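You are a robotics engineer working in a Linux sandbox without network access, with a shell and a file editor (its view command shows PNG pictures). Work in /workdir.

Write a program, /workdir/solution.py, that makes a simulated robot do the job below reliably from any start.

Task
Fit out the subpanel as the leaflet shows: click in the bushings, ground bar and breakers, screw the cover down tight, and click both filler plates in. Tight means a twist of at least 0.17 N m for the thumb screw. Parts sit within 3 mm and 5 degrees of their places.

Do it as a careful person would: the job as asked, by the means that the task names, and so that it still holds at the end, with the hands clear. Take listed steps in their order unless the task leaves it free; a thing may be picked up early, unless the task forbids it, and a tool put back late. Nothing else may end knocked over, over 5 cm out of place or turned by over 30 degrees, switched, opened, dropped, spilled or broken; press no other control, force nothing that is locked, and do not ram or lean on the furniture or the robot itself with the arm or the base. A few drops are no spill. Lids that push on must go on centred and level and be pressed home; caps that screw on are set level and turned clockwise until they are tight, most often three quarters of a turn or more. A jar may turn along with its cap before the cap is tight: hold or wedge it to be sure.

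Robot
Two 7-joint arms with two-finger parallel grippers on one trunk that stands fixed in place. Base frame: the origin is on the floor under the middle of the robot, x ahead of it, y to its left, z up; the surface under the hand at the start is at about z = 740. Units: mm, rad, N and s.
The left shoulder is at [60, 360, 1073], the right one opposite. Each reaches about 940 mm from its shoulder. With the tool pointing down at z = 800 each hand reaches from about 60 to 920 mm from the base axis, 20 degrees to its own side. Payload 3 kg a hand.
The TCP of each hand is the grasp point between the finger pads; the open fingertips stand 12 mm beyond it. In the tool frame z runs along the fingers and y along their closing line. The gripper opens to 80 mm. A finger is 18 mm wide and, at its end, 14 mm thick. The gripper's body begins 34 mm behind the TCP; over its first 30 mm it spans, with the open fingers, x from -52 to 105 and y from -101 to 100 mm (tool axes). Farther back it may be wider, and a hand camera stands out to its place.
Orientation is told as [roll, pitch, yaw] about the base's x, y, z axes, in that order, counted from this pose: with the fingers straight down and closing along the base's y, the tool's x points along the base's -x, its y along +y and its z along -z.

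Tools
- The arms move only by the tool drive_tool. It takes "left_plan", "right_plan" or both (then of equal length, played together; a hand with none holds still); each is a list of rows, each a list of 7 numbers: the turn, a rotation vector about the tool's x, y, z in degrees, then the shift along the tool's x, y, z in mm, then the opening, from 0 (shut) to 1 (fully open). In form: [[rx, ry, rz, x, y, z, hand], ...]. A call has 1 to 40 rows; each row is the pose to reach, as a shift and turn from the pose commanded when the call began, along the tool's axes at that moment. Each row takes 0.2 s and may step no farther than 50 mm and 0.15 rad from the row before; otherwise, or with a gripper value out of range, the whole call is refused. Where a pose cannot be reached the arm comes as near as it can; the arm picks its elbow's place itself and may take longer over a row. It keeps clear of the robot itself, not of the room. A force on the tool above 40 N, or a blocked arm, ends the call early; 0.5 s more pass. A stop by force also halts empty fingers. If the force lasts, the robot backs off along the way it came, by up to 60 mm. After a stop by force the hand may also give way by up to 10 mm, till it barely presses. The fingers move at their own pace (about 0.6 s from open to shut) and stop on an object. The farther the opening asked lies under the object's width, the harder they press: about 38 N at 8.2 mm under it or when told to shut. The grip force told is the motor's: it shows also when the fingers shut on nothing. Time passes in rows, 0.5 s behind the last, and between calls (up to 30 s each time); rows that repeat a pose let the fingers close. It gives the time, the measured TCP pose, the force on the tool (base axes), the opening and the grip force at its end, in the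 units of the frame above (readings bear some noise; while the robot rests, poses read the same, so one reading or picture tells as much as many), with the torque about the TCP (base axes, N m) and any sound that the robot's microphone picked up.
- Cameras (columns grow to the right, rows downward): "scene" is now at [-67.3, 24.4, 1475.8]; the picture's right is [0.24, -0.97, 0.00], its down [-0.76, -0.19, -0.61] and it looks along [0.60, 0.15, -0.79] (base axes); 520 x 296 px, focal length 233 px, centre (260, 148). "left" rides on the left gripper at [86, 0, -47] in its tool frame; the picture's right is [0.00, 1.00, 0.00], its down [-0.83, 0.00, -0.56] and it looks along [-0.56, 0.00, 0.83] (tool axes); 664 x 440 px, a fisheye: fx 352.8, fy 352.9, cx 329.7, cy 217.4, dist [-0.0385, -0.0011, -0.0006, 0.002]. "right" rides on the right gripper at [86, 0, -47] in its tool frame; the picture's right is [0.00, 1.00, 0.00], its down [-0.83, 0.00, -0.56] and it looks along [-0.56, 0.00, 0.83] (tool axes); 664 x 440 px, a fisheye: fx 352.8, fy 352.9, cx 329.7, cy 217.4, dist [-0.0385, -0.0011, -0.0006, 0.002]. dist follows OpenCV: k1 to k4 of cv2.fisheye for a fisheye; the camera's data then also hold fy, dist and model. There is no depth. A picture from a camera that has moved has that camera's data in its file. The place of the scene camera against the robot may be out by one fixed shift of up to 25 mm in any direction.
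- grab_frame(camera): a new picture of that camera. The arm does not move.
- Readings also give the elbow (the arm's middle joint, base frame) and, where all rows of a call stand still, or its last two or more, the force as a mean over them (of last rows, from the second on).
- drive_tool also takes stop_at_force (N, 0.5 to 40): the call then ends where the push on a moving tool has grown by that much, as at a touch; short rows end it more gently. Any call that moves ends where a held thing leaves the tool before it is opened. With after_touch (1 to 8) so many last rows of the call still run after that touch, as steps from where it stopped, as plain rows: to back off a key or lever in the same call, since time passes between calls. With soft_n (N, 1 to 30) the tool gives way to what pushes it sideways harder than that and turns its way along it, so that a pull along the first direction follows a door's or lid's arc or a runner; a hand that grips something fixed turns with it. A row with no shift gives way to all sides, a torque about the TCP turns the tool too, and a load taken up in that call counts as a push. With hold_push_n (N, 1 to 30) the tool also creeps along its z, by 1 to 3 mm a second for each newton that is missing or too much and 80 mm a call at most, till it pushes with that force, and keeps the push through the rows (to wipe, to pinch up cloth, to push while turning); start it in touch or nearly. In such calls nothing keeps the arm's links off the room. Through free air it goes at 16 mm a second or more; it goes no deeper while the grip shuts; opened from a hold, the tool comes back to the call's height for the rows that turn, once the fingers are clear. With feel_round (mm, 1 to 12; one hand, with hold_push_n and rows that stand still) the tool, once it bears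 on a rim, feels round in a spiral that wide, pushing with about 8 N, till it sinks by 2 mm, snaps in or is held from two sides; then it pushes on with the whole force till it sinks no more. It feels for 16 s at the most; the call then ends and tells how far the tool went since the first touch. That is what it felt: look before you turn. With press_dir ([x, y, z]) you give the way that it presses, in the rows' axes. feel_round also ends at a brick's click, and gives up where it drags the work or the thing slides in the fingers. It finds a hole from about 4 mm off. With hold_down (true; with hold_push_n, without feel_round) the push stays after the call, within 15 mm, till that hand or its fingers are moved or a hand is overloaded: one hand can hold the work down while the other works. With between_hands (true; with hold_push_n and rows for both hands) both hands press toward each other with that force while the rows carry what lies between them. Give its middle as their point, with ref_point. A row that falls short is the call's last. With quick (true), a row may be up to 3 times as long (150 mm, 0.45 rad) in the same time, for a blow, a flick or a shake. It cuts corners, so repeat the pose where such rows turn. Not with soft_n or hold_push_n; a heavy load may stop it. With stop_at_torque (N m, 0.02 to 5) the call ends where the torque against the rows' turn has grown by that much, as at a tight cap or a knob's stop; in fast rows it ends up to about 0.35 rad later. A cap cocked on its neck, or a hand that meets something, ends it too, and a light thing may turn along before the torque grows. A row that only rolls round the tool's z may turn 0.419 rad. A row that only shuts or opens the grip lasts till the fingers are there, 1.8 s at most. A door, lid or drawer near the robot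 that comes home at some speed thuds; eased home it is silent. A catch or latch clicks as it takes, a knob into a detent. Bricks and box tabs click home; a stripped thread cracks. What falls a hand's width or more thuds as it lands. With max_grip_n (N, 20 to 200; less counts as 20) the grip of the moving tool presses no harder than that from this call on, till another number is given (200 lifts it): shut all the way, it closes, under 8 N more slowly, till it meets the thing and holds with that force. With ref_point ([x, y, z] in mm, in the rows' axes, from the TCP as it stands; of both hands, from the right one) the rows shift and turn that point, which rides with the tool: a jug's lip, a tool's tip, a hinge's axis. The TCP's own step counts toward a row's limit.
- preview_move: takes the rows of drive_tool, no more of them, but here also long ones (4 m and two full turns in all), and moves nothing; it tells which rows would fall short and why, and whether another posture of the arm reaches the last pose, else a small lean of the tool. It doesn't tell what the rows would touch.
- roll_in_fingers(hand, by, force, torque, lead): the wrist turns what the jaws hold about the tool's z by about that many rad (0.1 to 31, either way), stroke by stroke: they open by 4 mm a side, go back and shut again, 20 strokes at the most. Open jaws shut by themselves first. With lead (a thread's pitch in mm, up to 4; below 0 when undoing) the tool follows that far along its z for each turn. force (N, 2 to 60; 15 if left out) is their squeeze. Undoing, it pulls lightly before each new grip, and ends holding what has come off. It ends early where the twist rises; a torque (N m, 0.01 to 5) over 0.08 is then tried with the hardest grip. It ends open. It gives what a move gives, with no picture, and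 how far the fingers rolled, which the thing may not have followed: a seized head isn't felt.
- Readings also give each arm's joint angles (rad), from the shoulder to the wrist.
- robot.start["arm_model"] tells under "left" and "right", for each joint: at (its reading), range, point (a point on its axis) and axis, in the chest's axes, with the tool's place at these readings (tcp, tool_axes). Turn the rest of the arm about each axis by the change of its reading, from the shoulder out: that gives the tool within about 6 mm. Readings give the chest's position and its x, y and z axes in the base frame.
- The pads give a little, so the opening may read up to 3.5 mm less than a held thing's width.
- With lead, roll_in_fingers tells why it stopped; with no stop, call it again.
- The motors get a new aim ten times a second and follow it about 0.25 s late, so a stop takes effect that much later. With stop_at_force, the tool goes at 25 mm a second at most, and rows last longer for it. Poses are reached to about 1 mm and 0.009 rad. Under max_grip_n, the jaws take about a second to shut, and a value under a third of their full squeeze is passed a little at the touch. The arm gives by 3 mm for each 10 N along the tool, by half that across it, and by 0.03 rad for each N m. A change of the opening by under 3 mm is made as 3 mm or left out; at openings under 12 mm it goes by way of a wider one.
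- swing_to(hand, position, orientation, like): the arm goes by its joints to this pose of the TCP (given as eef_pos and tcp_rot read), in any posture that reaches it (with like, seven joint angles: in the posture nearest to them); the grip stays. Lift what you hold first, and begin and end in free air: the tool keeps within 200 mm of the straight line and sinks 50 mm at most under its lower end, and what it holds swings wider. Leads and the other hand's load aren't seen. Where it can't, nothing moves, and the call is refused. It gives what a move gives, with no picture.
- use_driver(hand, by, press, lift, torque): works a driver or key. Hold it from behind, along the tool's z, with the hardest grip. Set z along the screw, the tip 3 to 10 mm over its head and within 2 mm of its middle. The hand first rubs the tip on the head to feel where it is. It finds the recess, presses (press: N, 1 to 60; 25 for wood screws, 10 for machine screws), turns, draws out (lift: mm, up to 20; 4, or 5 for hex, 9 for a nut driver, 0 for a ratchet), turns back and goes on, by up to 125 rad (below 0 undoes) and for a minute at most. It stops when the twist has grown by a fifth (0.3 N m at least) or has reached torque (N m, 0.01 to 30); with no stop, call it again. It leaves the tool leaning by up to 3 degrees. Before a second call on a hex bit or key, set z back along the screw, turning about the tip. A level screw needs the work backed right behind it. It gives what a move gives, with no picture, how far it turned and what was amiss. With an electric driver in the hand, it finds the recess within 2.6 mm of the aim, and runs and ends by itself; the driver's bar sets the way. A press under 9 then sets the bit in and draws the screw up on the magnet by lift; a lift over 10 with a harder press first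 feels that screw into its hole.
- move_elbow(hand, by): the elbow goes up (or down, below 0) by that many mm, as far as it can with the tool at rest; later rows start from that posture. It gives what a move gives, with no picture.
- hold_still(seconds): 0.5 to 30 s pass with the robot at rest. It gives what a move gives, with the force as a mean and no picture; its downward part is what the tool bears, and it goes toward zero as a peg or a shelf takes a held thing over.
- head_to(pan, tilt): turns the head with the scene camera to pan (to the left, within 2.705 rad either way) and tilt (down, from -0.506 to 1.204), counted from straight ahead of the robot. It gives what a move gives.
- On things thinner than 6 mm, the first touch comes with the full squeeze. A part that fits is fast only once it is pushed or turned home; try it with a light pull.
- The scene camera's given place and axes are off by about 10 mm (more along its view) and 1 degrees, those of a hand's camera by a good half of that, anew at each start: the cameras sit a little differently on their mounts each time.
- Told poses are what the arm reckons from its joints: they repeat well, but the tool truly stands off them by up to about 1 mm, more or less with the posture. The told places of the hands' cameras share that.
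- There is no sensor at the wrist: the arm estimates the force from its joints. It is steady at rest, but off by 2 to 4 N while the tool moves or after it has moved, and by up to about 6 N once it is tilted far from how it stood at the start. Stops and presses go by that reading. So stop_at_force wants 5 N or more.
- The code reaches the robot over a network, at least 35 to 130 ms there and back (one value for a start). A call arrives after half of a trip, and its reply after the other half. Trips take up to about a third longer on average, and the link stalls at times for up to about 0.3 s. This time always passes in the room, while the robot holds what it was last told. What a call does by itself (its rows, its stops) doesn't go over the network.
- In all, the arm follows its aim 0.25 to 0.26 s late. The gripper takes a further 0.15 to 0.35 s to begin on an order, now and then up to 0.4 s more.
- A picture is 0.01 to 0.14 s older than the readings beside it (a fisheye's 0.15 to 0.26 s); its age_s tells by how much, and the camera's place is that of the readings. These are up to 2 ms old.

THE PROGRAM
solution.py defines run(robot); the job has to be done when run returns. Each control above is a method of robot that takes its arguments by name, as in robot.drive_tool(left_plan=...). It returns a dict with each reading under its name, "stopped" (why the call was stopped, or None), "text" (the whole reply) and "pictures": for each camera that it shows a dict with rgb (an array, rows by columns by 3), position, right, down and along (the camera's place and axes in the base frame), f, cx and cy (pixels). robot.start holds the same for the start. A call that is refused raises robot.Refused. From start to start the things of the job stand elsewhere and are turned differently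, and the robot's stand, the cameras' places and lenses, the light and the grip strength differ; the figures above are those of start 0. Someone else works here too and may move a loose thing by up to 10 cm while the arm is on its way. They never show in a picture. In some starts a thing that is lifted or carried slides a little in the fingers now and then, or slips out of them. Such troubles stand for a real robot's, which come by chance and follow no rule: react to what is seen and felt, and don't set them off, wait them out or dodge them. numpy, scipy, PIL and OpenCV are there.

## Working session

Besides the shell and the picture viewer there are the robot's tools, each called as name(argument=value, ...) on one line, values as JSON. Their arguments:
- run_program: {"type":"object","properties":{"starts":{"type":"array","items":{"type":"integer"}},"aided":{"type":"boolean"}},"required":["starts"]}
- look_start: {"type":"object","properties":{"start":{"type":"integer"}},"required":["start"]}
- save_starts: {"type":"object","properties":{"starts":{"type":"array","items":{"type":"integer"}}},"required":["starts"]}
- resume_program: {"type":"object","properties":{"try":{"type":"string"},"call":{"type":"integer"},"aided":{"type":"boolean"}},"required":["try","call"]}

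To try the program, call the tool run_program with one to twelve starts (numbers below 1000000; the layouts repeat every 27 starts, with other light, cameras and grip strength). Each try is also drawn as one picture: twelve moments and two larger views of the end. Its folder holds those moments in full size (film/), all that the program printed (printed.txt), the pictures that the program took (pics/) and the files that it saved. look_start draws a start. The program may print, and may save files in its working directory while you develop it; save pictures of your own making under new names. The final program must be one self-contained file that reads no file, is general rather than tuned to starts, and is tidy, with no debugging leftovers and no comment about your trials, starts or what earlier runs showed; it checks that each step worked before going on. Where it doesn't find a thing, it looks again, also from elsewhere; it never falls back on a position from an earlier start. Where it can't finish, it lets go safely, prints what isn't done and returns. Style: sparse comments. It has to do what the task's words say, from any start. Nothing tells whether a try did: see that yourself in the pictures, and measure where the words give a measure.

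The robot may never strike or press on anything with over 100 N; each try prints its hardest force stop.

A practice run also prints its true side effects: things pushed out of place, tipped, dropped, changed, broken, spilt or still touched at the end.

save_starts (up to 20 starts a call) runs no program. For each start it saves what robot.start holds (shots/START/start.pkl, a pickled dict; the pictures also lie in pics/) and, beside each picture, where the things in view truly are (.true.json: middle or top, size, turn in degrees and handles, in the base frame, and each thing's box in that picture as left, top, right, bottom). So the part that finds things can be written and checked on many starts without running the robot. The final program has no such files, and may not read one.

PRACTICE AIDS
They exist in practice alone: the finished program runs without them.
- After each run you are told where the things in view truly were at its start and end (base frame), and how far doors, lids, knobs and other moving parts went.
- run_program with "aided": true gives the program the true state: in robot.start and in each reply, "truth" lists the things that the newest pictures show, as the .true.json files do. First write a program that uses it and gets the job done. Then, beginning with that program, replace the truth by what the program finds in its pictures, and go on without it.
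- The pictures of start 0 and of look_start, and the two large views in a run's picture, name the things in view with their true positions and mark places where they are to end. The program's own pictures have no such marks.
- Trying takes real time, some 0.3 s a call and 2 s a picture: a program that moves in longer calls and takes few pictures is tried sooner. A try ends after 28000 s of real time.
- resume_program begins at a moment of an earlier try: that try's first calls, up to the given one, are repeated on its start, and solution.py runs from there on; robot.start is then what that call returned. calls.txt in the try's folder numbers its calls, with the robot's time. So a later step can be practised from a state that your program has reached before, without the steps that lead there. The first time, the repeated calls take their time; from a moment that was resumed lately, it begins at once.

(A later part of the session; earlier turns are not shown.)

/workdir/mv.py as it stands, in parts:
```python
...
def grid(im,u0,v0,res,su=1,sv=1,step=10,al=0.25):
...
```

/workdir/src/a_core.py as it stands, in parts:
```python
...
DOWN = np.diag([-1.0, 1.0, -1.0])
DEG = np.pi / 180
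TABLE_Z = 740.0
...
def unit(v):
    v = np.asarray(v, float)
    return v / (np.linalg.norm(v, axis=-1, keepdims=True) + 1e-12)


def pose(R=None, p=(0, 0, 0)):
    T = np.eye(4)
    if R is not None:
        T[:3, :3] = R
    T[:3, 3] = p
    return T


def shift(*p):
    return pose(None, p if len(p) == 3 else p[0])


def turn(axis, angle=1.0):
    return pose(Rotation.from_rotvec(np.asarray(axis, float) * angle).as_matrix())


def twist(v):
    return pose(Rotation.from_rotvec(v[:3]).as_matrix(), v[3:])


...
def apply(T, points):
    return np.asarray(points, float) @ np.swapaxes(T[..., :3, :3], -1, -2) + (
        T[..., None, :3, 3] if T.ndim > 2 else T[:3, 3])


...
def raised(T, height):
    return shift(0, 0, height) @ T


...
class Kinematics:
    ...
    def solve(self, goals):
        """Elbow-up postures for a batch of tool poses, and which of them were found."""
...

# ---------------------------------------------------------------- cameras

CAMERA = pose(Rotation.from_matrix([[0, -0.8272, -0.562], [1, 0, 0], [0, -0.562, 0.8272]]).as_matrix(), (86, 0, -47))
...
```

```bash
cd /workdir; cat > exp.py <<'E'
import pickle
def rpy(T): return Rotation.from_matrix(T[:3,:3]@DOWN).as_euler('xyz').tolist()
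def viewpose(x,y,h,psi,th):
    return shift(x,y,TABLE_Z+h)@turn(Z,psi*DEG)@turn(Y,(34.2-th)*DEG)@pose(DOWN)@shift(-CAMERA[:3,3])
def run(robot):
    st=robot.start; chest=pose(np.array(st['chest axes']).T,st['chest position'])
    K={h:Kinematics(st['arm_model'][h],chest) for h in('left','right')}
    def swing(h,T):
        q,ok=K[h].solve(T)
        if not ok[0]: print('no ik',h,T[:3,3]); return None
        try: return robot.swing_to(hand=h,position=T[:3,3].tolist(),orientation=rpy(T),like=q[0].tolist())
        except robot.Refused as e: print('refused',h,T[:3,3],str(e)[:100])
    park={h:shift(300,s*680,1080)@pose(DOWN) for h,s in(('left',1),('right',-1))}
    swing('right',park['right']); out=[]
    plan={'left':[(330,560,330,0,20),(600,620,330,-90,10),(800,520,400,180,10),(820,300,410,180,0),(600,330,330,90,10),(330,320,330,0,25),(330,80,330,-30,20),(570,100,330,-90,5),(780,80,410,170,5)],
          'right':[(330,-560,330,20,20),(600,-580,330,90,20),(830,-500,400,180,10),(830,-300,410,180,0),(600,-330,330,-90,5),(330,-320,330,0,25),(330,-80,330,30,20),(570,-100,330,90,10),(790,-90,410,-170,5)]}
    for h in('left','right'):
        for v in plan[h]:
            r=swing(h,viewpose(*v))
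            if r is None: continue
            r=robot.hold_still(seconds=0.5)
            g=robot.grab_frame(camera=h); p=g['pictures'][h]
            out.append(dict(hand=h,pic=p,r={k:v for k,v in r.items() if k not in('pictures','truth')},truth=g.get('truth')))
        swing(h,park[h])
    pickle.dump(out,open('survey.pkl','wb'))
    robot.head_to(pan=2.0,tilt=-0.4)
    print(len(out),r['time'])
E
cat src/a_core.py exp.py > solution.py
```

```text
(no output)
```

run_program(starts=[27,31,33,38], aided=true)

```text
start 27: the program ran to its end; ended at 88 s after 58 calls; force stops 0; side effects: none; picture: runs/015_start27/film.png
truly, at the start (base frame, mm): panel cover middle [539.0, 694.0, 759.0], turned 22.0 degrees; cable bushing middle [748.0, 91.0, 751.0], turned 8.0 degrees; cable bushing middle [762.0, 145.0, 751.0], turned 167.0 degrees; cable bushing middle [686.0, -183.0, 751.0], turned 13.0 degrees; cable bushing middle [433.0, -74.0, 751.0], turned 151.0 degrees; fifty amp breaker middle [676.0, -119.0, 773.0], turned -89.0 degrees; thirty amp breaker middle [563.0, 73.0, 759.0], turned 25.0 degrees; twenty amp breaker middle [334.0, -27.0, 749.0], turned -174.0 degrees; ground fault breaker middle [605.0, -41.0, 749.0], turned 18.0 degrees; fifteen amp breaker middle [745.0, -13.0, 749.0], turned 87.0 degrees; twenty amp breaker middle [467.0, -238.0, 749.0], turned -43.0 degrees; ground fault breaker middle [517.0, -66.0, 749.0], turned -123.0 degrees; fifteen amp breaker middle [448.0, 53.0, 749.0], turned -20.0 degrees; thumb screw middle [589.0, -185.0, 755.0], turned -5.0 degrees; thumb screw middle [758.0, -232.0, 755.0], turned -165.0 degrees; thumb screw middle [852.0, -21.0, 755.0], turned -169.0 degrees
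truly, at the end (base frame, mm): panel cover middle [539.0, 694.0, 759.0], turned 22.0 degrees; cable bushing middle [748.0, 91.0, 751.0], turned 8.0 degrees; cable bushing middle [762.0, 145.0, 751.0], turned 167.0 degrees; cable bushing middle [686.0, -183.0, 751.0], turned 13.0 degrees; cable bushing middle [433.0, -74.0, 751.0], turned 151.0 degrees; ground bar middle [730.0, 415.0, 745.0], turned -106.0 degrees; fifty amp breaker middle [676.0, -119.0, 773.0], turned -89.0 degrees; thirty amp breaker middle [563.0, 73.0, 759.0], turned 25.0 degrees; twenty amp breaker middle [334.0, -27.0, 749.0], turned -174.0 degrees; ground fault breaker middle [605.0, -41.0, 749.0], turned 18.0 degrees; fifteen amp breaker middle [745.0, -13.0, 749.0], turned 87.0 degrees; twenty amp breaker middle [467.0, -238.0, 749.0], turned -43.0 degrees; ground fault breaker middle [517.0, -66.0, 749.0], turned -123.0 degrees; fifteen amp breaker middle [448.0, 53.0, 749.0], turned -20.0 degrees; thumb screw middle [589.0, -185.0, 755.0], turned -5.0 degrees; thumb screw middle [758.0, -232.0, 755.0], turned -165.0 degrees
18 81.9

start 31: the program ran to its end; ended at 83 s after 58 calls; force stops 0; side effects: none; picture: runs/015_start31/film.png
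truly, at the start (base frame, mm): panel cover middle [736.0, 412.0, 759.0], turned -175.0 degrees; cable bushing middle [739.0, 77.0, 751.0], turned -175.0 degrees; cable bushing middle [373.0, -101.0, 751.0], turned -113.0 degrees; cable bushing middle [763.0, -483.0, 751.0], turned 154.0 degrees; cable bushing middle [688.0, -227.0, 751.0], turned 141.0 degrees; ground bar middle [677.0, 246.0, 745.0], turned -11.0 degrees; fifty amp breaker middle [758.0, -9.0, 759.0], turned -20.0 degrees; thirty amp breaker middle [540.0, -336.0, 759.0], turned -162.0 degrees; twenty amp breaker middle [658.0, -398.0, 749.0], turned -173.0 degrees; ground fault breaker middle [751.0, -127.0, 749.0], turned 156.0 degrees; fifteen amp breaker middle [534.0, -178.0, 749.0], turned 23.0 degrees; twenty amp breaker middle [600.0, -220.0, 749.0], turned 114.0 degrees; ground fault breaker middle [442.0, -474.0, 749.0], turned -161.0 degrees; fifteen amp breaker middle [868.0, -236.0, 749.0], turned -26.0 degrees; thumb screw middle [789.0, 126.0, 755.0], turned 86.0 degrees; thumb screw middle [638.0, -306.0, 755.0], turned -61.0 degrees
truly, at the end (base frame, mm): panel cover middle [736.0, 412.0, 759.0], turned -175.0 degrees; cable bushing middle [739.0, 77.0, 751.0], turned -175.0 degrees; cable bushing middle [373.0, -101.0, 751.0], turned -113.0 degrees; cable bushing middle [763.0, -483.0, 751.0], turned 154.0 degrees; cable bushing middle [688.0, -227.0, 751.0], turned 141.0 degrees; ground bar middle [677.0, 246.0, 745.0], turned -11.0 degrees; fifty amp breaker middle [758.0, -9.0, 759.0], turned -20.0 degrees; thirty amp breaker middle [540.0, -336.0, 759.0], turned -162.0 degrees; twenty amp breaker middle [658.0, -398.0, 749.0], turned -173.0 degrees; ground fault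 breaker middle [751.0, -127.0, 749.0], turned 156.0 degrees; fifteen amp breaker middle [534.0, -178.0, 749.0], turned 23.0 degrees; twenty amp breaker middle [600.0, -220.0, 749.0], turned 114.0 degrees; ground fault breaker middle [442.0, -474.0, 749.0], turned -161.0 degrees; fifteen amp breaker middle [868.0, -236.0, 749.0], turned -26.0 degrees; thumb screw middle [789.0, 126.0, 755.0], turned 86.0 degrees; thumb screw middle [638.0, -306.0, 755.0], turned -61.0 degrees
18 76.7

start 33: the program ran to its end; ended at 82 s after 58 calls; force stops 0; side effects: none; picture: runs/015_start33/film.png
truly, at the start (base frame, mm): panel cover middle [588.0, 469.0, 759.0], turned -34.0 degrees; cable bushing middle [438.0, -59.0, 751.0], turned 147.0 degrees; cable bushing middle [878.0, -384.0, 751.0], turned -66.0 degrees; cable bushing middle [781.0, -287.0, 751.0], turned 178.0 degrees; ground bar middle [768.0, 199.0, 745.0], turned -125.0 degrees; fifty amp breaker middle [415.0, -188.0, 759.0], turned -137.0 degrees; thirty amp breaker middle [637.0, -391.0, 759.0], turned 153.0 degrees; twenty amp breaker middle [563.0, -239.0, 749.0], turned 98.0 degrees; ground fault breaker middle [702.0, -161.0, 749.0], turned -69.0 degrees; fifteen amp breaker middle [379.0, -317.0, 749.0], turned -166.0 degrees; twenty amp breaker middle [919.0, -146.0, 773.0], turned -179.0 degrees; ground fault breaker middle [448.0, -411.0, 749.0], turned -78.0 degrees; fifteen amp breaker middle [883.0, -265.0, 749.0], turned -136.0 degrees; thumb screw middle [799.0, -70.0, 755.0], turned -79.0 degrees; thumb screw middle [635.0, -237.0, 755.0], turned -145.0 degrees; thumb screw middle [797.0, 6.0, 755.0], turned -40.0 degrees
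truly, at the end (base frame, mm): panel cover middle [588.0, 469.0, 759.0], turned -34.0 degrees; cable bushing middle [712.0, -19.0, 751.0], turned -106.0 degrees; cable bushing middle [438.0, -59.0, 751.0], turned 147.0 degrees; cable bushing middle [878.0, -384.0, 751.0], turned -66.0 degrees; cable bushing middle [781.0, -287.0, 751.0], turned 178.0 degrees; ground bar middle [768.0, 199.0, 745.0], turned -125.0 degrees; fifty amp breaker middle [415.0, -188.0, 759.0], turned -137.0 degrees; thirty amp breaker middle [637.0, -391.0, 759.0], turned 153.0 degrees; twenty amp breaker middle [563.0, -239.0, 749.0], turned 98.0 degrees; ground fault breaker middle [702.0, -161.0, 749.0], turned -69.0 degrees; fifteen amp breaker middle [379.0, -317.0, 749.0], turned -166.0 degrees; twenty amp breaker middle [919.0, -146.0, 773.0], turned -179.0 degrees; ground fault breaker middle [448.0, -411.0, 749.0], turned -78.0 degrees; fifteen amp breaker middle [883.0, -265.0, 749.0], turned -136.0 degrees; thumb screw middle [799.0, -70.0, 755.0], turned -79.0 degrees; thumb screw middle [635.0, -237.0, 755.0], turned -145.0 degrees
18 75.8

start 38: the program ran to its end; ended at 79 s after 58 calls; force stops 0; side effects: none; picture: runs/015_start38/film.png
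truly, at the start (base frame, mm): panel cover middle [527.0, 491.0, 759.0], turned -180.0 degrees; cable bushing middle [757.0, -66.0, 751.0], turned 131.0 degrees; cable bushing middle [646.0, -84.0, 751.0], turned 69.0 degrees; cable bushing middle [592.0, -94.0, 751.0], turned -34.0 degrees; cable bushing middle [506.0, -393.0, 751.0], turned 84.0 degrees; ground bar middle [770.0, 210.0, 745.0], turned 55.0 degrees; fifty amp breaker middle [751.0, -218.0, 773.0], turned -119.0 degrees; thirty amp breaker middle [430.0, -2.0, 759.0], turned 63.0 degrees; twenty amp breaker middle [379.0, -144.0, 749.0], turned -136.0 degrees; ground fault breaker middle [615.0, -374.0, 749.0], turned -153.0 degrees; fifteen amp breaker middle [628.0, -231.0, 749.0], turned -136.0 degrees; twenty amp breaker middle [753.0, 15.0, 749.0], turned -86.0 degrees; ground fault breaker middle [507.0, -245.0, 749.0], turned 137.0 degrees; fifteen amp breaker middle [779.0, -383.0, 749.0], turned 122.0 degrees; thumb screw middle [925.0, -160.0, 755.0], turned -50.0 degrees; thumb screw middle [807.0, 100.0, 755.0], turned 67.0 degrees
truly, at the end (base frame, mm): panel cover middle [527.0, 491.0, 759.0], turned -180.0 degrees; cable bushing middle [757.0, -66.0, 751.0], turned 131.0 degrees; cable bushing middle [646.0, -84.0, 751.0], turned 69.0 degrees; cable bushing middle [592.0, -94.0, 751.0], turned -34.0 degrees; cable bushing middle [506.0, -393.0, 751.0], turned 84.0 degrees; ground bar middle [770.0, 210.0, 745.0], turned 55.0 degrees; fifty amp breaker middle [751.0, -218.0, 773.0], turned -119.0 degrees; thirty amp breaker middle [430.0, -2.0, 759.0], turned 63.0 degrees; twenty amp breaker middle [379.0, -144.0, 749.0], turned -136.0 degrees; ground fault breaker middle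 [615.0, -374.0, 749.0], turned -153.0 degrees; fifteen amp breaker middle [628.0, -231.0, 749.0], turned -136.0 degrees; twenty amp breaker middle [753.0, 15.0, 749.0], turned -86.0 degrees; ground fault breaker middle [507.0, -245.0, 749.0], turned 137.0 degrees; fifteen amp breaker middle [779.0, -383.0, 749.0], turned 122.0 degrees; thumb screw middle [925.0, -160.0, 755.0], turned -50.0 degrees; thumb screw middle [807.0, 100.0, 755.0], turned 67.0 degrees
18 73.7
```

```bash
cd /workdir; python - <<'E'
import pickle,cv2,numpy as np
o=pickle.load(open('runs/015_start31/survey.pkl','rb'))
ims=[cv2.resize(e['pic']['rgb'][::-1,::-1,::-1],None,fx=.6,fy=.6,interpolation=cv2.INTER_AREA) for e in o[2:]]
cv2.imwrite('v/a.png',np.vstack([np.hstack(ims[i:i+4]) for i in range(0,16,4)]))
print(o[12]['truth'][:2] if isinstance(o[12]['truth'],list) else o[12]['truth'])
print([len(e['truth']) for e in o]); print(set(t['name'] for e in o for t in e['truth']))
E
```

```text
[{'name': 'panel cover', 'centre': [736.0, 412.0, 759.0], 'size': [328.0, 208.0, 38.0], 'yaw': -175.0, 'tilt': 0, 'foot_top_z': [740.0, 778.0]}, {'name': 'cable bushing', 'centre': [739.0, 77.0, 751.0], 'size': [28.0, 28.0, 23.0], 'yaw': -175.0, 'tilt': 0, 'foot_top_z': [740.0, 763.0]}]
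[16, 16, 16, 16, 16, 16, 16, 16, 16, 16, 16, 16, 16, 16, 16, 16, 16, 16]
{'cable bushing', 'ground fault breaker', 'panel cover', 'fifteen amp breaker', 'fifty amp breaker', 'thirty amp breaker', 'twenty amp breaker', 'ground bar', 'thumb screw'}
```

View /workdir/v/a.png

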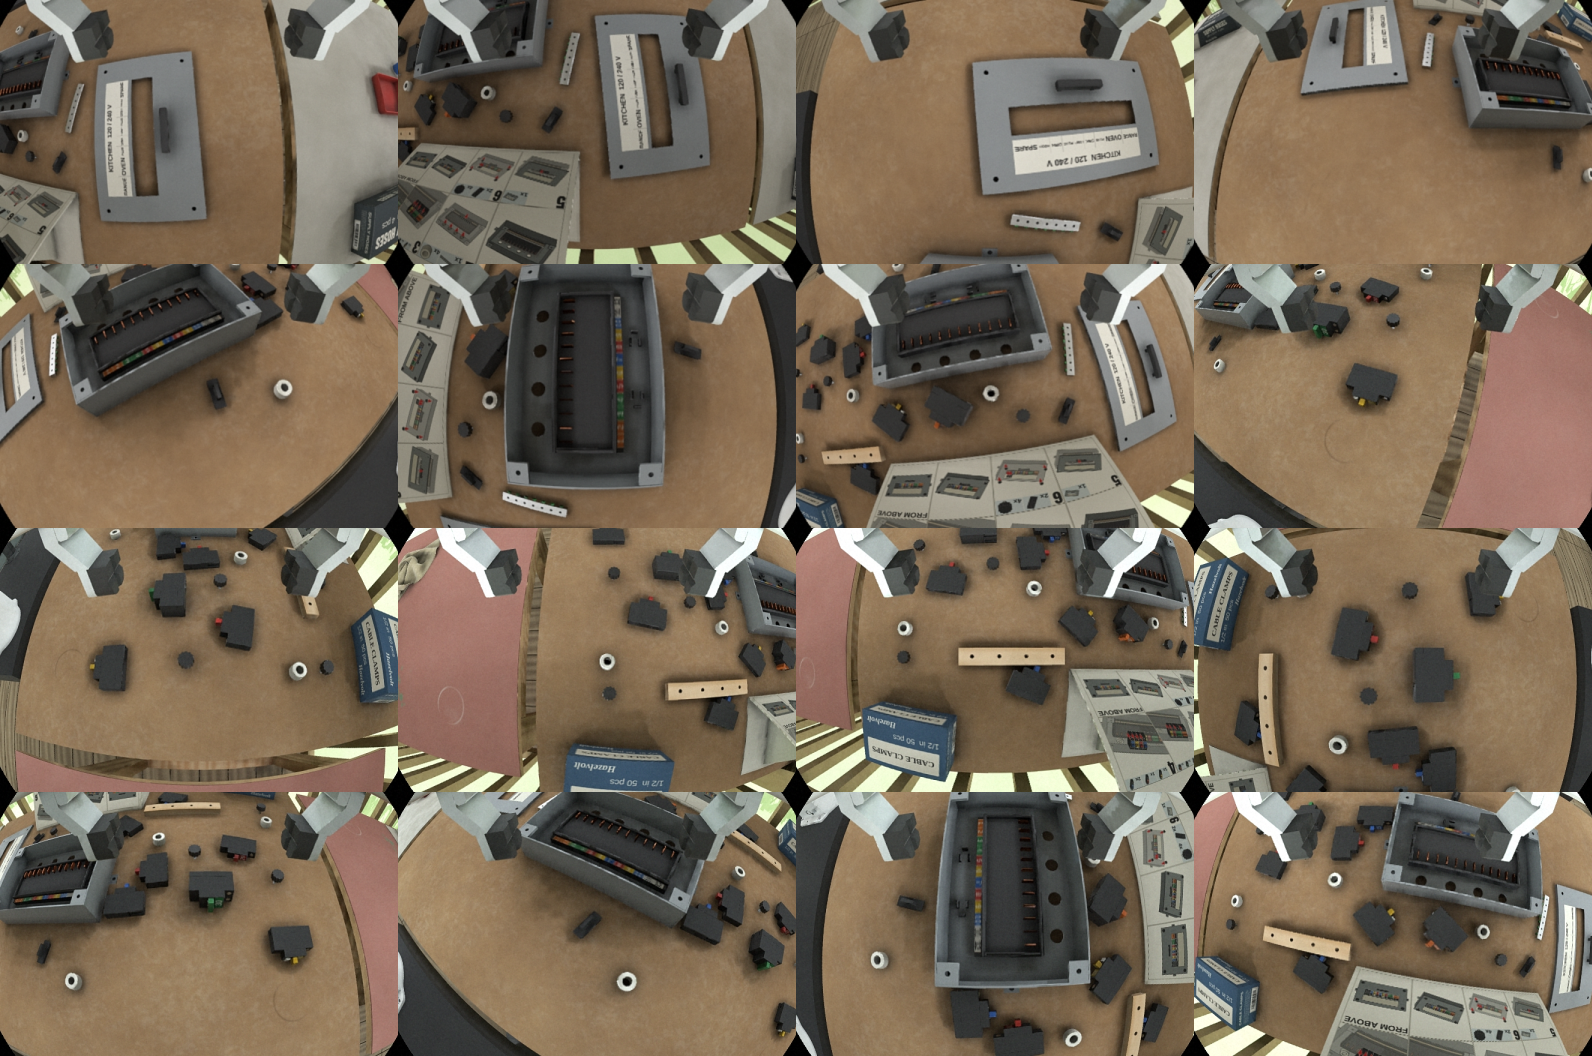

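```bash
cd /workdir; python - <<'E'
import pickle,cv2,numpy as np
np.set_printoptions(precision=2,suppress=True,linewidth=160)
rows=[]
for s in (27,31,33,38):
  o=pickle.load(open(f'runs/015_start{s}/survey.pkl','rb'))
  for k in (1,4,7,12,13,16):
    im=o[k]['pic']['rgb'].astype(np.float32); b=cv2.GaussianBlur(im,(0,0),0.8); S=b.sum(2); w=(b[...,0]-b[...,2])/(S+10)
    t=(w>0.1)&(w<0.3); 
    if k in(4,13): print(s,k,'table',np.median(b[t],0),np.percentile(w[t],[5,50,95]),np.percentile(S[t],[5,50,95]),'dark',np.median(b[(S<170)&(w<0.08)],0),'noise',np.median(np.abs(im-b)))
    if k in(13,):
        rows.append(np.hstack([im[...,::-1].astype(np.uint8),cv2.applyColorMap(np.clip(w*700+50,0,255).astype(np.uint8),cv2.COLORMAP_TURBO)])[::-1,::-1])
cv2.imwrite('v/a.png',np.vstack(rows[:3]))
E
```

```text
27 4 table [126.89 100.58  75.  ] [0.12 0.17 0.19] [180.51 302.99 361.02] dark [47.55 46.96 46.12] noise 0.6206913
27 13 table [157.05 120.19  94.72] [0.12 0.16 0.18] [223.31 373.19 432.32] dark [45.08 44.81 43.29] noise 0.8976135
31 4 table [137.17 109.23  80.6 ] [0.13 0.17 0.18] [198.66 326.66 369.1 ] dark [43.04 42.85 41.63] noise 0.777174
31 13 table [134.86 111.    82.62] [0.13 0.15 0.17] [180.44 328.81 372.44] dark [47.96 50.06 49.74] noise 1.1499023
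33 4 table [134.94 103.63  75.44] [0.14 0.19 0.2 ] [208.7  313.53 354.21] dark [48.45 46.25 44.34] noise 0.44589233
33 13 table [145.39 108.78  78.54] [0.14 0.19 0.21] [195.95 333.12 378.08] dark [54.09 50.81 48.99] noise 0.409523
38 4 table [101.42  76.35  54.8 ] [0.14 0.2  0.21] [131.34 232.62 274.25] dark [36.09 33.79 31.68] noise 0.8738022
38 13 table [121.91  93.72  70.84] [0.13 0.17 0.19] [162.61 287.14 328.41] dark [45.54 44.23 44.5 ] noise 0.7891979
```

View /workdir/v/a.png

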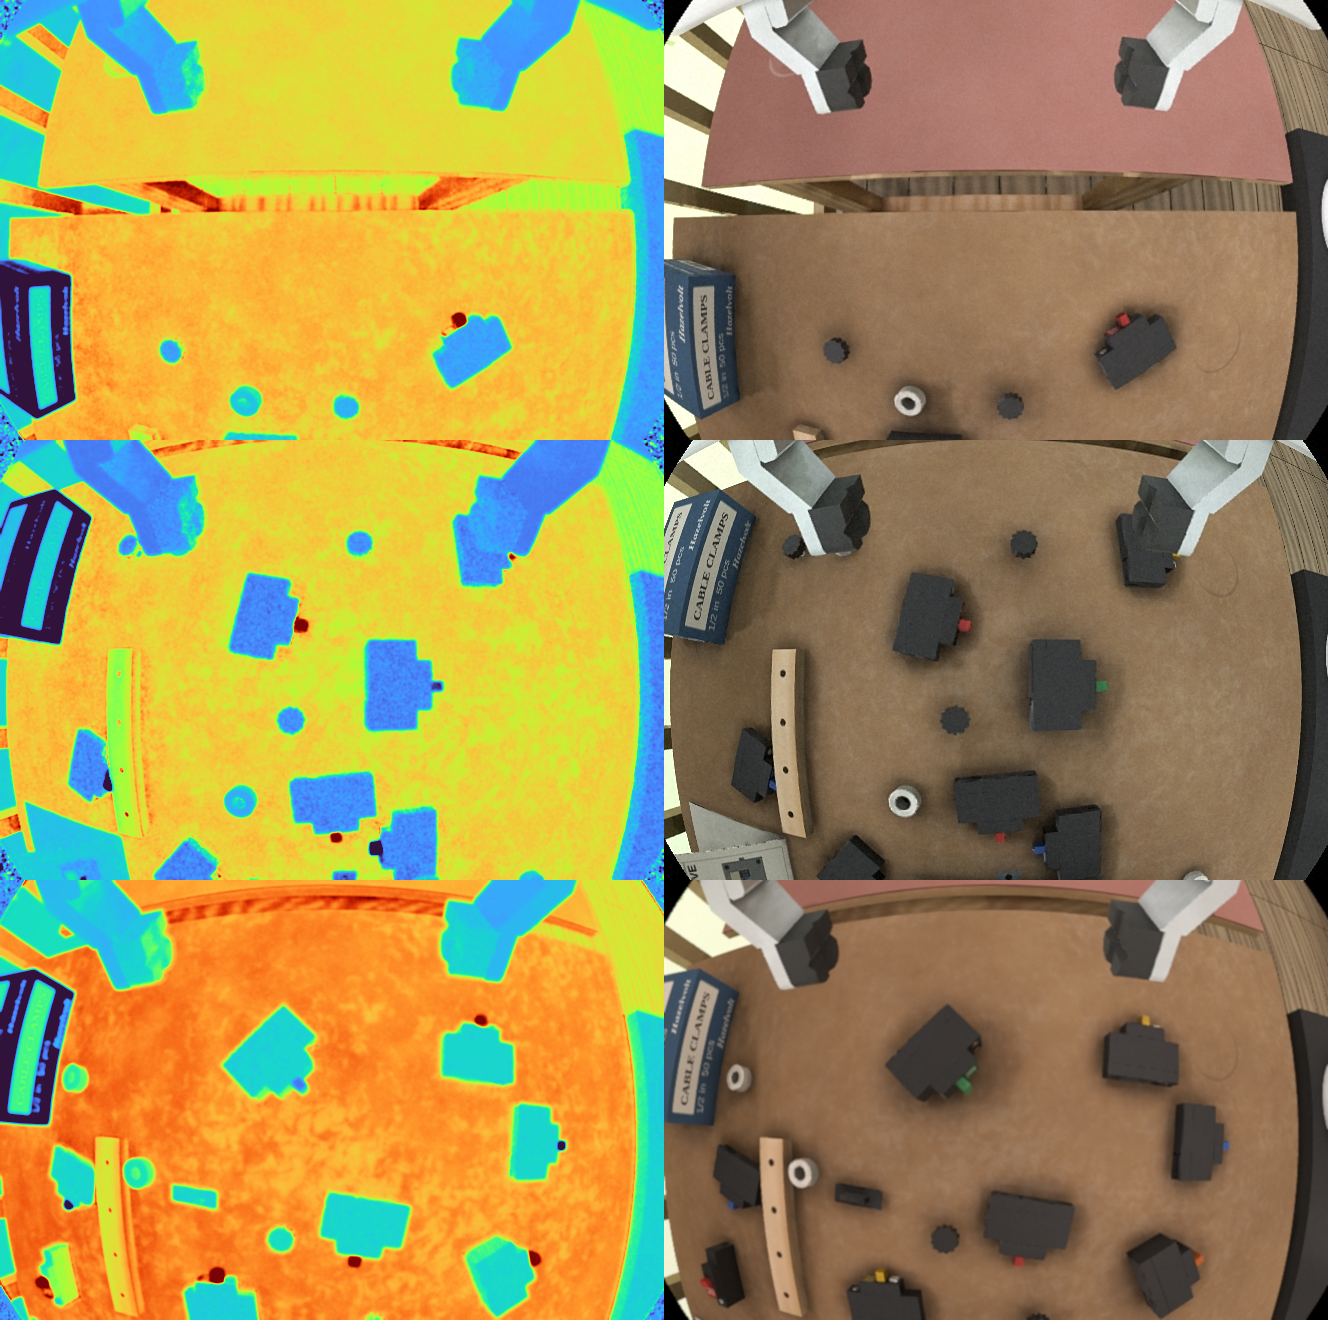

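```bash
cd /workdir; python - <<'E'
s=open('src/a_core.py').read()
i=s.index('# ---------------------------------------------------------------- cameras')
open('src/a_core.py','w').write(s[:i].rstrip()+'\n')
E
cat > src/b_models.py <<'E'


# ---------------------------------------------------------------- shapes

class Solid:
    """A convex piece with one look, its bounding planes and points along its edges."""

    def __init__(self, corners, look, spacing=3.0):
        self.corners, self.look = np.asarray(corners, float), look
        hull = ConvexHull(self.corners)
        self.planes = np.unique(hull.equations.round(6), axis=0)
        rows = []
        for f, (simplex, neighbours) in enumerate(zip(hull.simplices, hull.neighbors)):
            for k, g in enumerate(neighbours):
                n, m = hull.equations[f, :3], hull.equations[g, :3]
                if g > f and n @ m < 0.9999:
                    a, b = self.corners[np.delete(simplex, k)]
                    count = max(1, round(np.linalg.norm(b - a) / spacing))
                    rows += [[a + (b - a) * (i + 0.5) / count, unit(b - a), n, m] for i in range(count)]
        self.edges = np.array(rows)

    def depth(self, points):
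        """How far outside the points lie (negative inside)."""
        return (points @ self.planes[:, :3].T + self.planes[:, 3]).max(-1)

    def span(self, origin, direction):
        """Where lines enter and leave the solid; a line misses if it leaves first."""
        rate = direction @ self.planes[:, :3].T
        rate = np.where(np.abs(rate) < 1e-9, 1e-9, rate)
        t = -(origin @ self.planes[:, :3].T + self.planes[:, 3]) / rate
        return np.where(rate < 0, t, -np.inf).max(-1), np.where(rate > 0, t, np.inf).min(-1)


def both(size):
    return (-size, size) if np.isscalar(size) else size


def slab(x, y, z, look="dark", spacing=3.0):
    return Solid(list(itertools.product(both(x), both(y), both(z))), look, spacing)


def drum(radius, z, look="dark", x=0.0, y=0.0, sides=20):
    ring = np.arange(sides) * 2 * np.pi / sides
    return Solid([(x + radius * np.cos(a), y + radius * np.sin(a), h) for a in ring for h in z], look)


class Shape:
    """Solids in a frame of their own, and the ways in which they can rest on a table (upright first)."""

    def __init__(self, name, solids, rests=(), round_=False):
        self.name, self.solids, self.round = name, solids, round_
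        self.look = solids[0].look
        self.corners = np.vstack([s.corners for s in solids])
        self.middle = (self.corners.min(0) + self.corners.max(0)) / 2
        self.radius = np.linalg.norm(self.corners - self.middle, axis=1).max()
        self.rests = []
        for R in (np.eye(4), *rests):
            T = R @ shift(-self.middle)
            self.rests.append(raised(T, -apply(T, self.corners)[:, 2].min()))

    def depth(self, points):
        return np.min([s.depth(points) for s in self.solids], axis=0)


def breaker_shape(name, half):
    solids = [slab(half, 38, (0, 41)), slab(half, 21, (41, 53)), slab(half - 5, (-0.5, 8.5), (53, 66), "toggle")]
    return Shape(name, solids, [turn(Y, 90 * DEG), turn(Y, -90 * DEG), turn(X, 90 * DEG), turn(X, -90 * DEG)])


NARROW, WIDE = breaker_shape("breaker", 9), breaker_shape("double breaker", 18.5)
BUSHING = Shape("bushing", [drum(13.7, (6, 23), "white"), drum(10.5, (0, 6), "white")],
                [turn(X, np.pi), turn(X, 90 * DEG)], True)
BAR = Shape("ground bar", [slab(55, 5, (0, 14), "white")], [turn(X, 90 * DEG), turn(X, np.pi)])
SCREW = Shape("thumb screw", [drum(12, (18, 30)), drum(7, (14, 18), sides=12), drum(2.5, (0, 14), sides=8)],
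              [turn(X, np.pi), turn(X, 62 * DEG)], True)
FILLER = Shape("filler plate", [slab(9, 24, (5.5, 7.5)), slab(8.5, 21, (0, 5.5)), slab(2.5, 12, (7.5, 21.5))],
               [turn(Y, 115 * DEG), turn(Y, 85 * DEG), turn(Y, np.pi)])
COVER = Shape("cover", [slab(164, 104, (0, 10), "grey", 6), slab(40, (-51, -37), (10, 38))])
BOX = Shape("box", [slab(160, 100, (0, 69), "grey", 6)])
E
cat > src/c_vision.py <<'E'


# ---------------------------------------------------------------- pictures

CAMERA = pose(Rotation.from_matrix([[0, -0.8272, -0.562], [1, 0, 0], [0, -0.562, 0.8272]]).as_matrix(), (86, 0, -47))


def sample(image, pixels, border=0):
    flat = np.asarray(pixels, np.float32).reshape(-1, pixels.shape[-2] if pixels.ndim > 2 else 1, 2)
    values = cv2.remap(image, flat, None, cv2.INTER_LINEAR, borderValue=border)
    return values.reshape(pixels.shape[:-1] + image.shape[2:])


def grow(mask, radius):
    disc = cv2.getStructuringElement(cv2.MORPH_ELLIPSE, (2 * abs(radius) + 1,) * 2)
    return (cv2.dilate if radius > 0 else cv2.erode)(mask.astype(np.uint8), disc) > 0


class View:
    """A hand camera's fisheye picture, its place, and which pixels look like what."""

    def __init__(self, picture, tool, gap, mount):
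        self.rgb = np.asarray(picture["rgb"])
        axes = Rotation.from_matrix(np.c_[picture["right"], picture["down"], picture["along"]])
        self.told = pose(axes.as_matrix(), picture["position"])
        self.focal = np.array([picture["f"], picture["fy"]])
        self.centre = np.array([picture["cx"], picture["cy"]])
        self.dist = np.array(picture["dist"])
        self.tool, self.gap = tool, gap
        self.mount(mount)
        self.classify()

    def mount(self, correction):
        self.T = self.told @ twist(correction)
        self.eye = self.T[:3, 3]

    def stretch(self, angle):
        k, a2 = self.dist, angle * angle
        return 1 + a2 * (k[0] + a2 * (k[1] + a2 * (k[2] + a2 * k[3])))

    def project(self, points):
        q = (points - self.eye) @ self.T[:3, :3]
        r = np.hypot(q[..., 0], q[..., 1]) + 1e-9
        angle = np.minimum(np.arctan2(r, q[..., 2]), 1.6)
        return q[..., :2] * (angle * self.stretch(angle) / r)[..., None] * self.focal + self.centre

    def on_plane(self, pixels, z):
        d = (pixels - self.centre) / self.focal
        angle = seen = np.hypot(d[:, 0], d[:, 1]) + 1e-9
        for _ in range(6):
            angle = seen / self.stretch(angle)
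        rays = np.c_[d * (np.sin(angle) / seen)[:, None], np.cos(angle)] @ self.T[:3, :3].T
        return self.eye + rays * ((z - self.eye[2]) / rays[:, 2:])

    def cover(self, solids, T):
        """The pixels that the solids take up."""
        mask = np.zeros(self.rgb.shape[:2], np.uint8)
        for solid in solids:
            pixels = self.project(apply(T, np.vstack([solid.corners, solid.edges[::2, 0]])))
            cv2.fillConvexPoly(mask, cv2.convexHull((pixels * 8).astype(np.int32)), 1, shift=3)
        return mask > 0

    def classify(self):
        image = cv2.GaussianBlur(self.rgb.astype(np.float32), (0, 0), 0.7)
        rows, columns = np.indices(image.shape[:2])
        self.valid = np.hypot(columns - self.centre[0], rows - self.centre[1]) < 1.02 * self.focal[0]
        self.valid[:2] = self.valid[-2:] = self.valid[:, :2] = self.valid[:, -2:] = False
        self.valid &= ~grow(self.cover(finger_solids(self.gap), self.tool), 14)
        r, g, b = np.moveaxis(image, 2, 0)
        total = r + g + b
        warmth = (r - b) / (total + 10)
        brown = self.valid & (warmth > 0.09) & (warmth < 0.3) & (np.abs(r + b - 2 * g) < 0.07 * total)
        usual, self.level = (np.median(warmth[brown]), np.median(total[brown])) if brown.sum() > 3000 else (0.17, 330)
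        warm = warmth > usual - 0.07
        vivid = (image.max(2) - image.min(2)) / (image.max(2) + 12)
        toggle = (warmth > usual + 0.12) | ((vivid > 0.25) & ((g > 1.15 * r) | (b > 1.25 * r)))
        self.looks = {
            "table": warm & ~toggle,
            "toggle": toggle,
            "dark": ~warm & ~toggle & (total < 0.68 * self.level),
            "white": ~warm & ~toggle & (total > 0.75 * self.level),
            "grey": ~warm,
        }
        for mask in self.looks.values():
            mask &= self.valid
        self.image = image * (330 / self.level)


def finger_solids(gap):
    solids = []
    for side in (1, -1):
        for (z0, t0), (z1, t1) in (((12, 14), (-6, 14)), ((-6, 14), (-24, 26)), ((-24, 26), (-40, 26))):
            corners = [(x, side * (gap / 2 + y), z) for x in (-10.5, 10.5) for z, t in ((z0, t0), (z1, t1))
                       for y in (0, t)]
            solids.append(Solid(corners, "finger", 10))
    return solids


class Grid:
    """Square cells over a part of the table."""

    def __init__(self, low, high, cell):
        self.low, self.cell = np.asarray(low, float)[:2], cell
        self.shape = tuple(np.ceil((np.asarray(high)[:2] - self.low) / cell).astype(int) + 1)

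    def points(self, z):
        xy = np.moveaxis(np.indices(self.shape), 0, -1) * self.cell + self.low
        return np.dstack([xy, np.full(self.shape, z)])

    def place(self, i, j):
        return self.low + self.cell * np.array([i, j])

    def read(self, values, points):
        index = np.rint((points[..., :2] - self.low) / self.cell).astype(int)
        return values[np.clip(index[..., 0], 0, self.shape[0] - 1), np.clip(index[..., 1], 0, self.shape[1] - 1)]


def peak(scores):
    """The best score's place, to a fraction of a cell, or None if it lies on the border."""
    i, j = np.unravel_index(scores.argmax(), scores.shape)
    if min(i, j) == 0 or i == scores.shape[0] - 1 or j == scores.shape[1] - 1:
        return None
    lines = scores[i - 1:i + 2, j], scores[i, j - 1:j + 2]
    return np.array([i, j]) + [0.5 * (a - c) / (a - 2 * b + c - 1e-9) for a, b, c in lines]


def match_table(views, grid, half=16, reach=11):
    """Patches of the table's grain that two views share: rows of both views' numbers and pixels."""
    grain, clear = [], []
    for view in views:
        pixels = view.project(grid.points(TABLE_Z))
        grey = np.log(sample(view.image, pixels).sum(2) + 10)
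        grain.append(cv2.GaussianBlur(grey, (0, 0), 1.0) - cv2.GaussianBlur(grey, (0, 0), 4.5))
        bare = sample(view.looks["table"].astype(np.float32), pixels) > 0.5
        bare &= np.linalg.norm(grid.points(TABLE_Z)[..., :2] - view.eye[:2], axis=2) < 1.3 * (view.eye[2] - TABLE_Z)
        clear.append(grow(bare & (np.abs(grain[-1]) < 0.08), -half - 7))
    rows, edge = [], half + reach
    for a, b in itertools.combinations(range(len(views)), 2):
        shared = (clear[a] & clear[b])[edge:-edge:half, edge:-edge:half]
        for i, j in np.argwhere(shared) * half + edge:
            scores = cv2.matchTemplate(grain[b][i - edge:i + edge + 1, j - edge:j + edge + 1],
                                       grain[a][i - half:i + half + 1, j - half:j + half + 1], cv2.TM_CCOEFF_NORMED)
            found = peak(scores)
            if found is not None and scores.max() > 0.7:
                here, there = grid.place(i, j), grid.place(*(found - reach + (i, j)))
                rows.append([a, b, *views[a].project(np.r_[here, TABLE_Z]), *views[b].project(np.r_[there, TABLE_Z])])
    return np.array(rows).reshape(-1, 6)


def calibrate(views, grid):
    """How the camera really sits on its hand, from the table's grain in overlapping views."""
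    correction = np.zeros(6)
    for _ in range(2):
        rows = match_table(views, grid)

        def misfit(guess):
            ends = np.zeros((2, len(rows), 3))
            for k, view in enumerate(views):
                view.mount(guess)
                for side in (0, 1):
                    mine = rows[:, side] == k
                    ends[side, mine] = view.on_plane(rows[mine, 2 + 2 * side:4 + 2 * side], TABLE_Z)
            return np.r_[(ends[0] - ends[1])[:, :2].ravel(), guess / [0.02, 0.02, 0.02, 10, 10, 10]]

        fit = least_squares(misfit, correction, loss="soft_l1", f_scale=0.5, x_scale="jac")
        correction = fit.x
        error = np.median(np.abs(misfit(correction)))
    return correction, len(rows), error
E
cat > dev.py <<'E'
import glob,pickle,time,sys
exec(''.join(open(f).read() for f in sorted(glob.glob('/workdir/src/*.py'))))
np.set_printoptions(precision=2,suppress=True,linewidth=160)
def toolpose(r,h): return pose(Rotation.from_euler('xyz',r[h+'_tcp_rot']).as_matrix()@DOWN,r[h+'_eef_pos'])
def survey(f):
    o=pickle.load(open(f,'rb')); vs={'left':[],'right':[]}; tr={}
    for e in o:
        h=e['hand']; vs[h].append(View(e['pic'],toolpose(e['r'],h),e['r'][h+'_finger_gap'],np.zeros(6)))
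        for t in e['truth'] or []: tr[tuple(t['centre'])]=t
    return vs,list(tr.values())
E
cat > /tmp/c.py <<'E'
exec(open('/workdir/dev.py').read())
ims=[]
for s in (27,31,33,38):
    vs,tr=survey(f'runs/015_start{s}/survey.pkl')
    for h in vs:
        t=time.time(); c,n,e=calibrate(vs[h],Grid((200,-750),(1000,850),1.5)); print(s,h,np.degrees(c[:3]),c[3:],n,round(e,2),round(time.time()-t,1))
    G=Grid((150,-750),(1150,950),2); A=vs['left']+vs['right']; P=G.points(740)
    T=sum(sample(v.looks['table'].astype(np.float32),v.project(P)) for v in A); N=sum(sample(v.valid.astype(np.float32),v.project(P)) for v in A)
    ims.append(np.dstack([np.clip(T,0,3)*80,T/(N+.1)*255,N*20]).clip(0,255).astype(np.uint8)[::-1,::-1])
cv2.imwrite('v/a.png',np.vstack([np.hstack(ims[:2]),np.hstack(ims[2:])]))
E
python /tmp/c.py
```

```text
27 left [-0.01 -0.44 -0.16] [-1.67  1.72 -3.88] 1193 0.21 3.0
27 right [-0.23  0.07  0.22] [-1.04 -2.25 -3.48] 403 0.28 3.1
31 left [ 0.56 -0.    0.19] [ 0.09  1.49 14.35] 1247 0.22 3.1
31 right [0.38 0.02 0.1 ] [1.79 2.11 4.7 ] 625 0.2 2.6
33 left [-0.27  0.14 -0.35] [ 6.97  1.89 -3.18] 1411 0.17 2.7
33 right [ 0.16 -0.15 -0.54] [-9.16 -0.67  7.31] 920 0.5 2.5
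38 left [-0.16 -0.53  0.06] [-1.36  5.59 -6.  ] 850 0.23 3.0
38 right [0.27 0.23 0.16] [-5.35  0.88  0.3 ] 661 0.17 2.6
```

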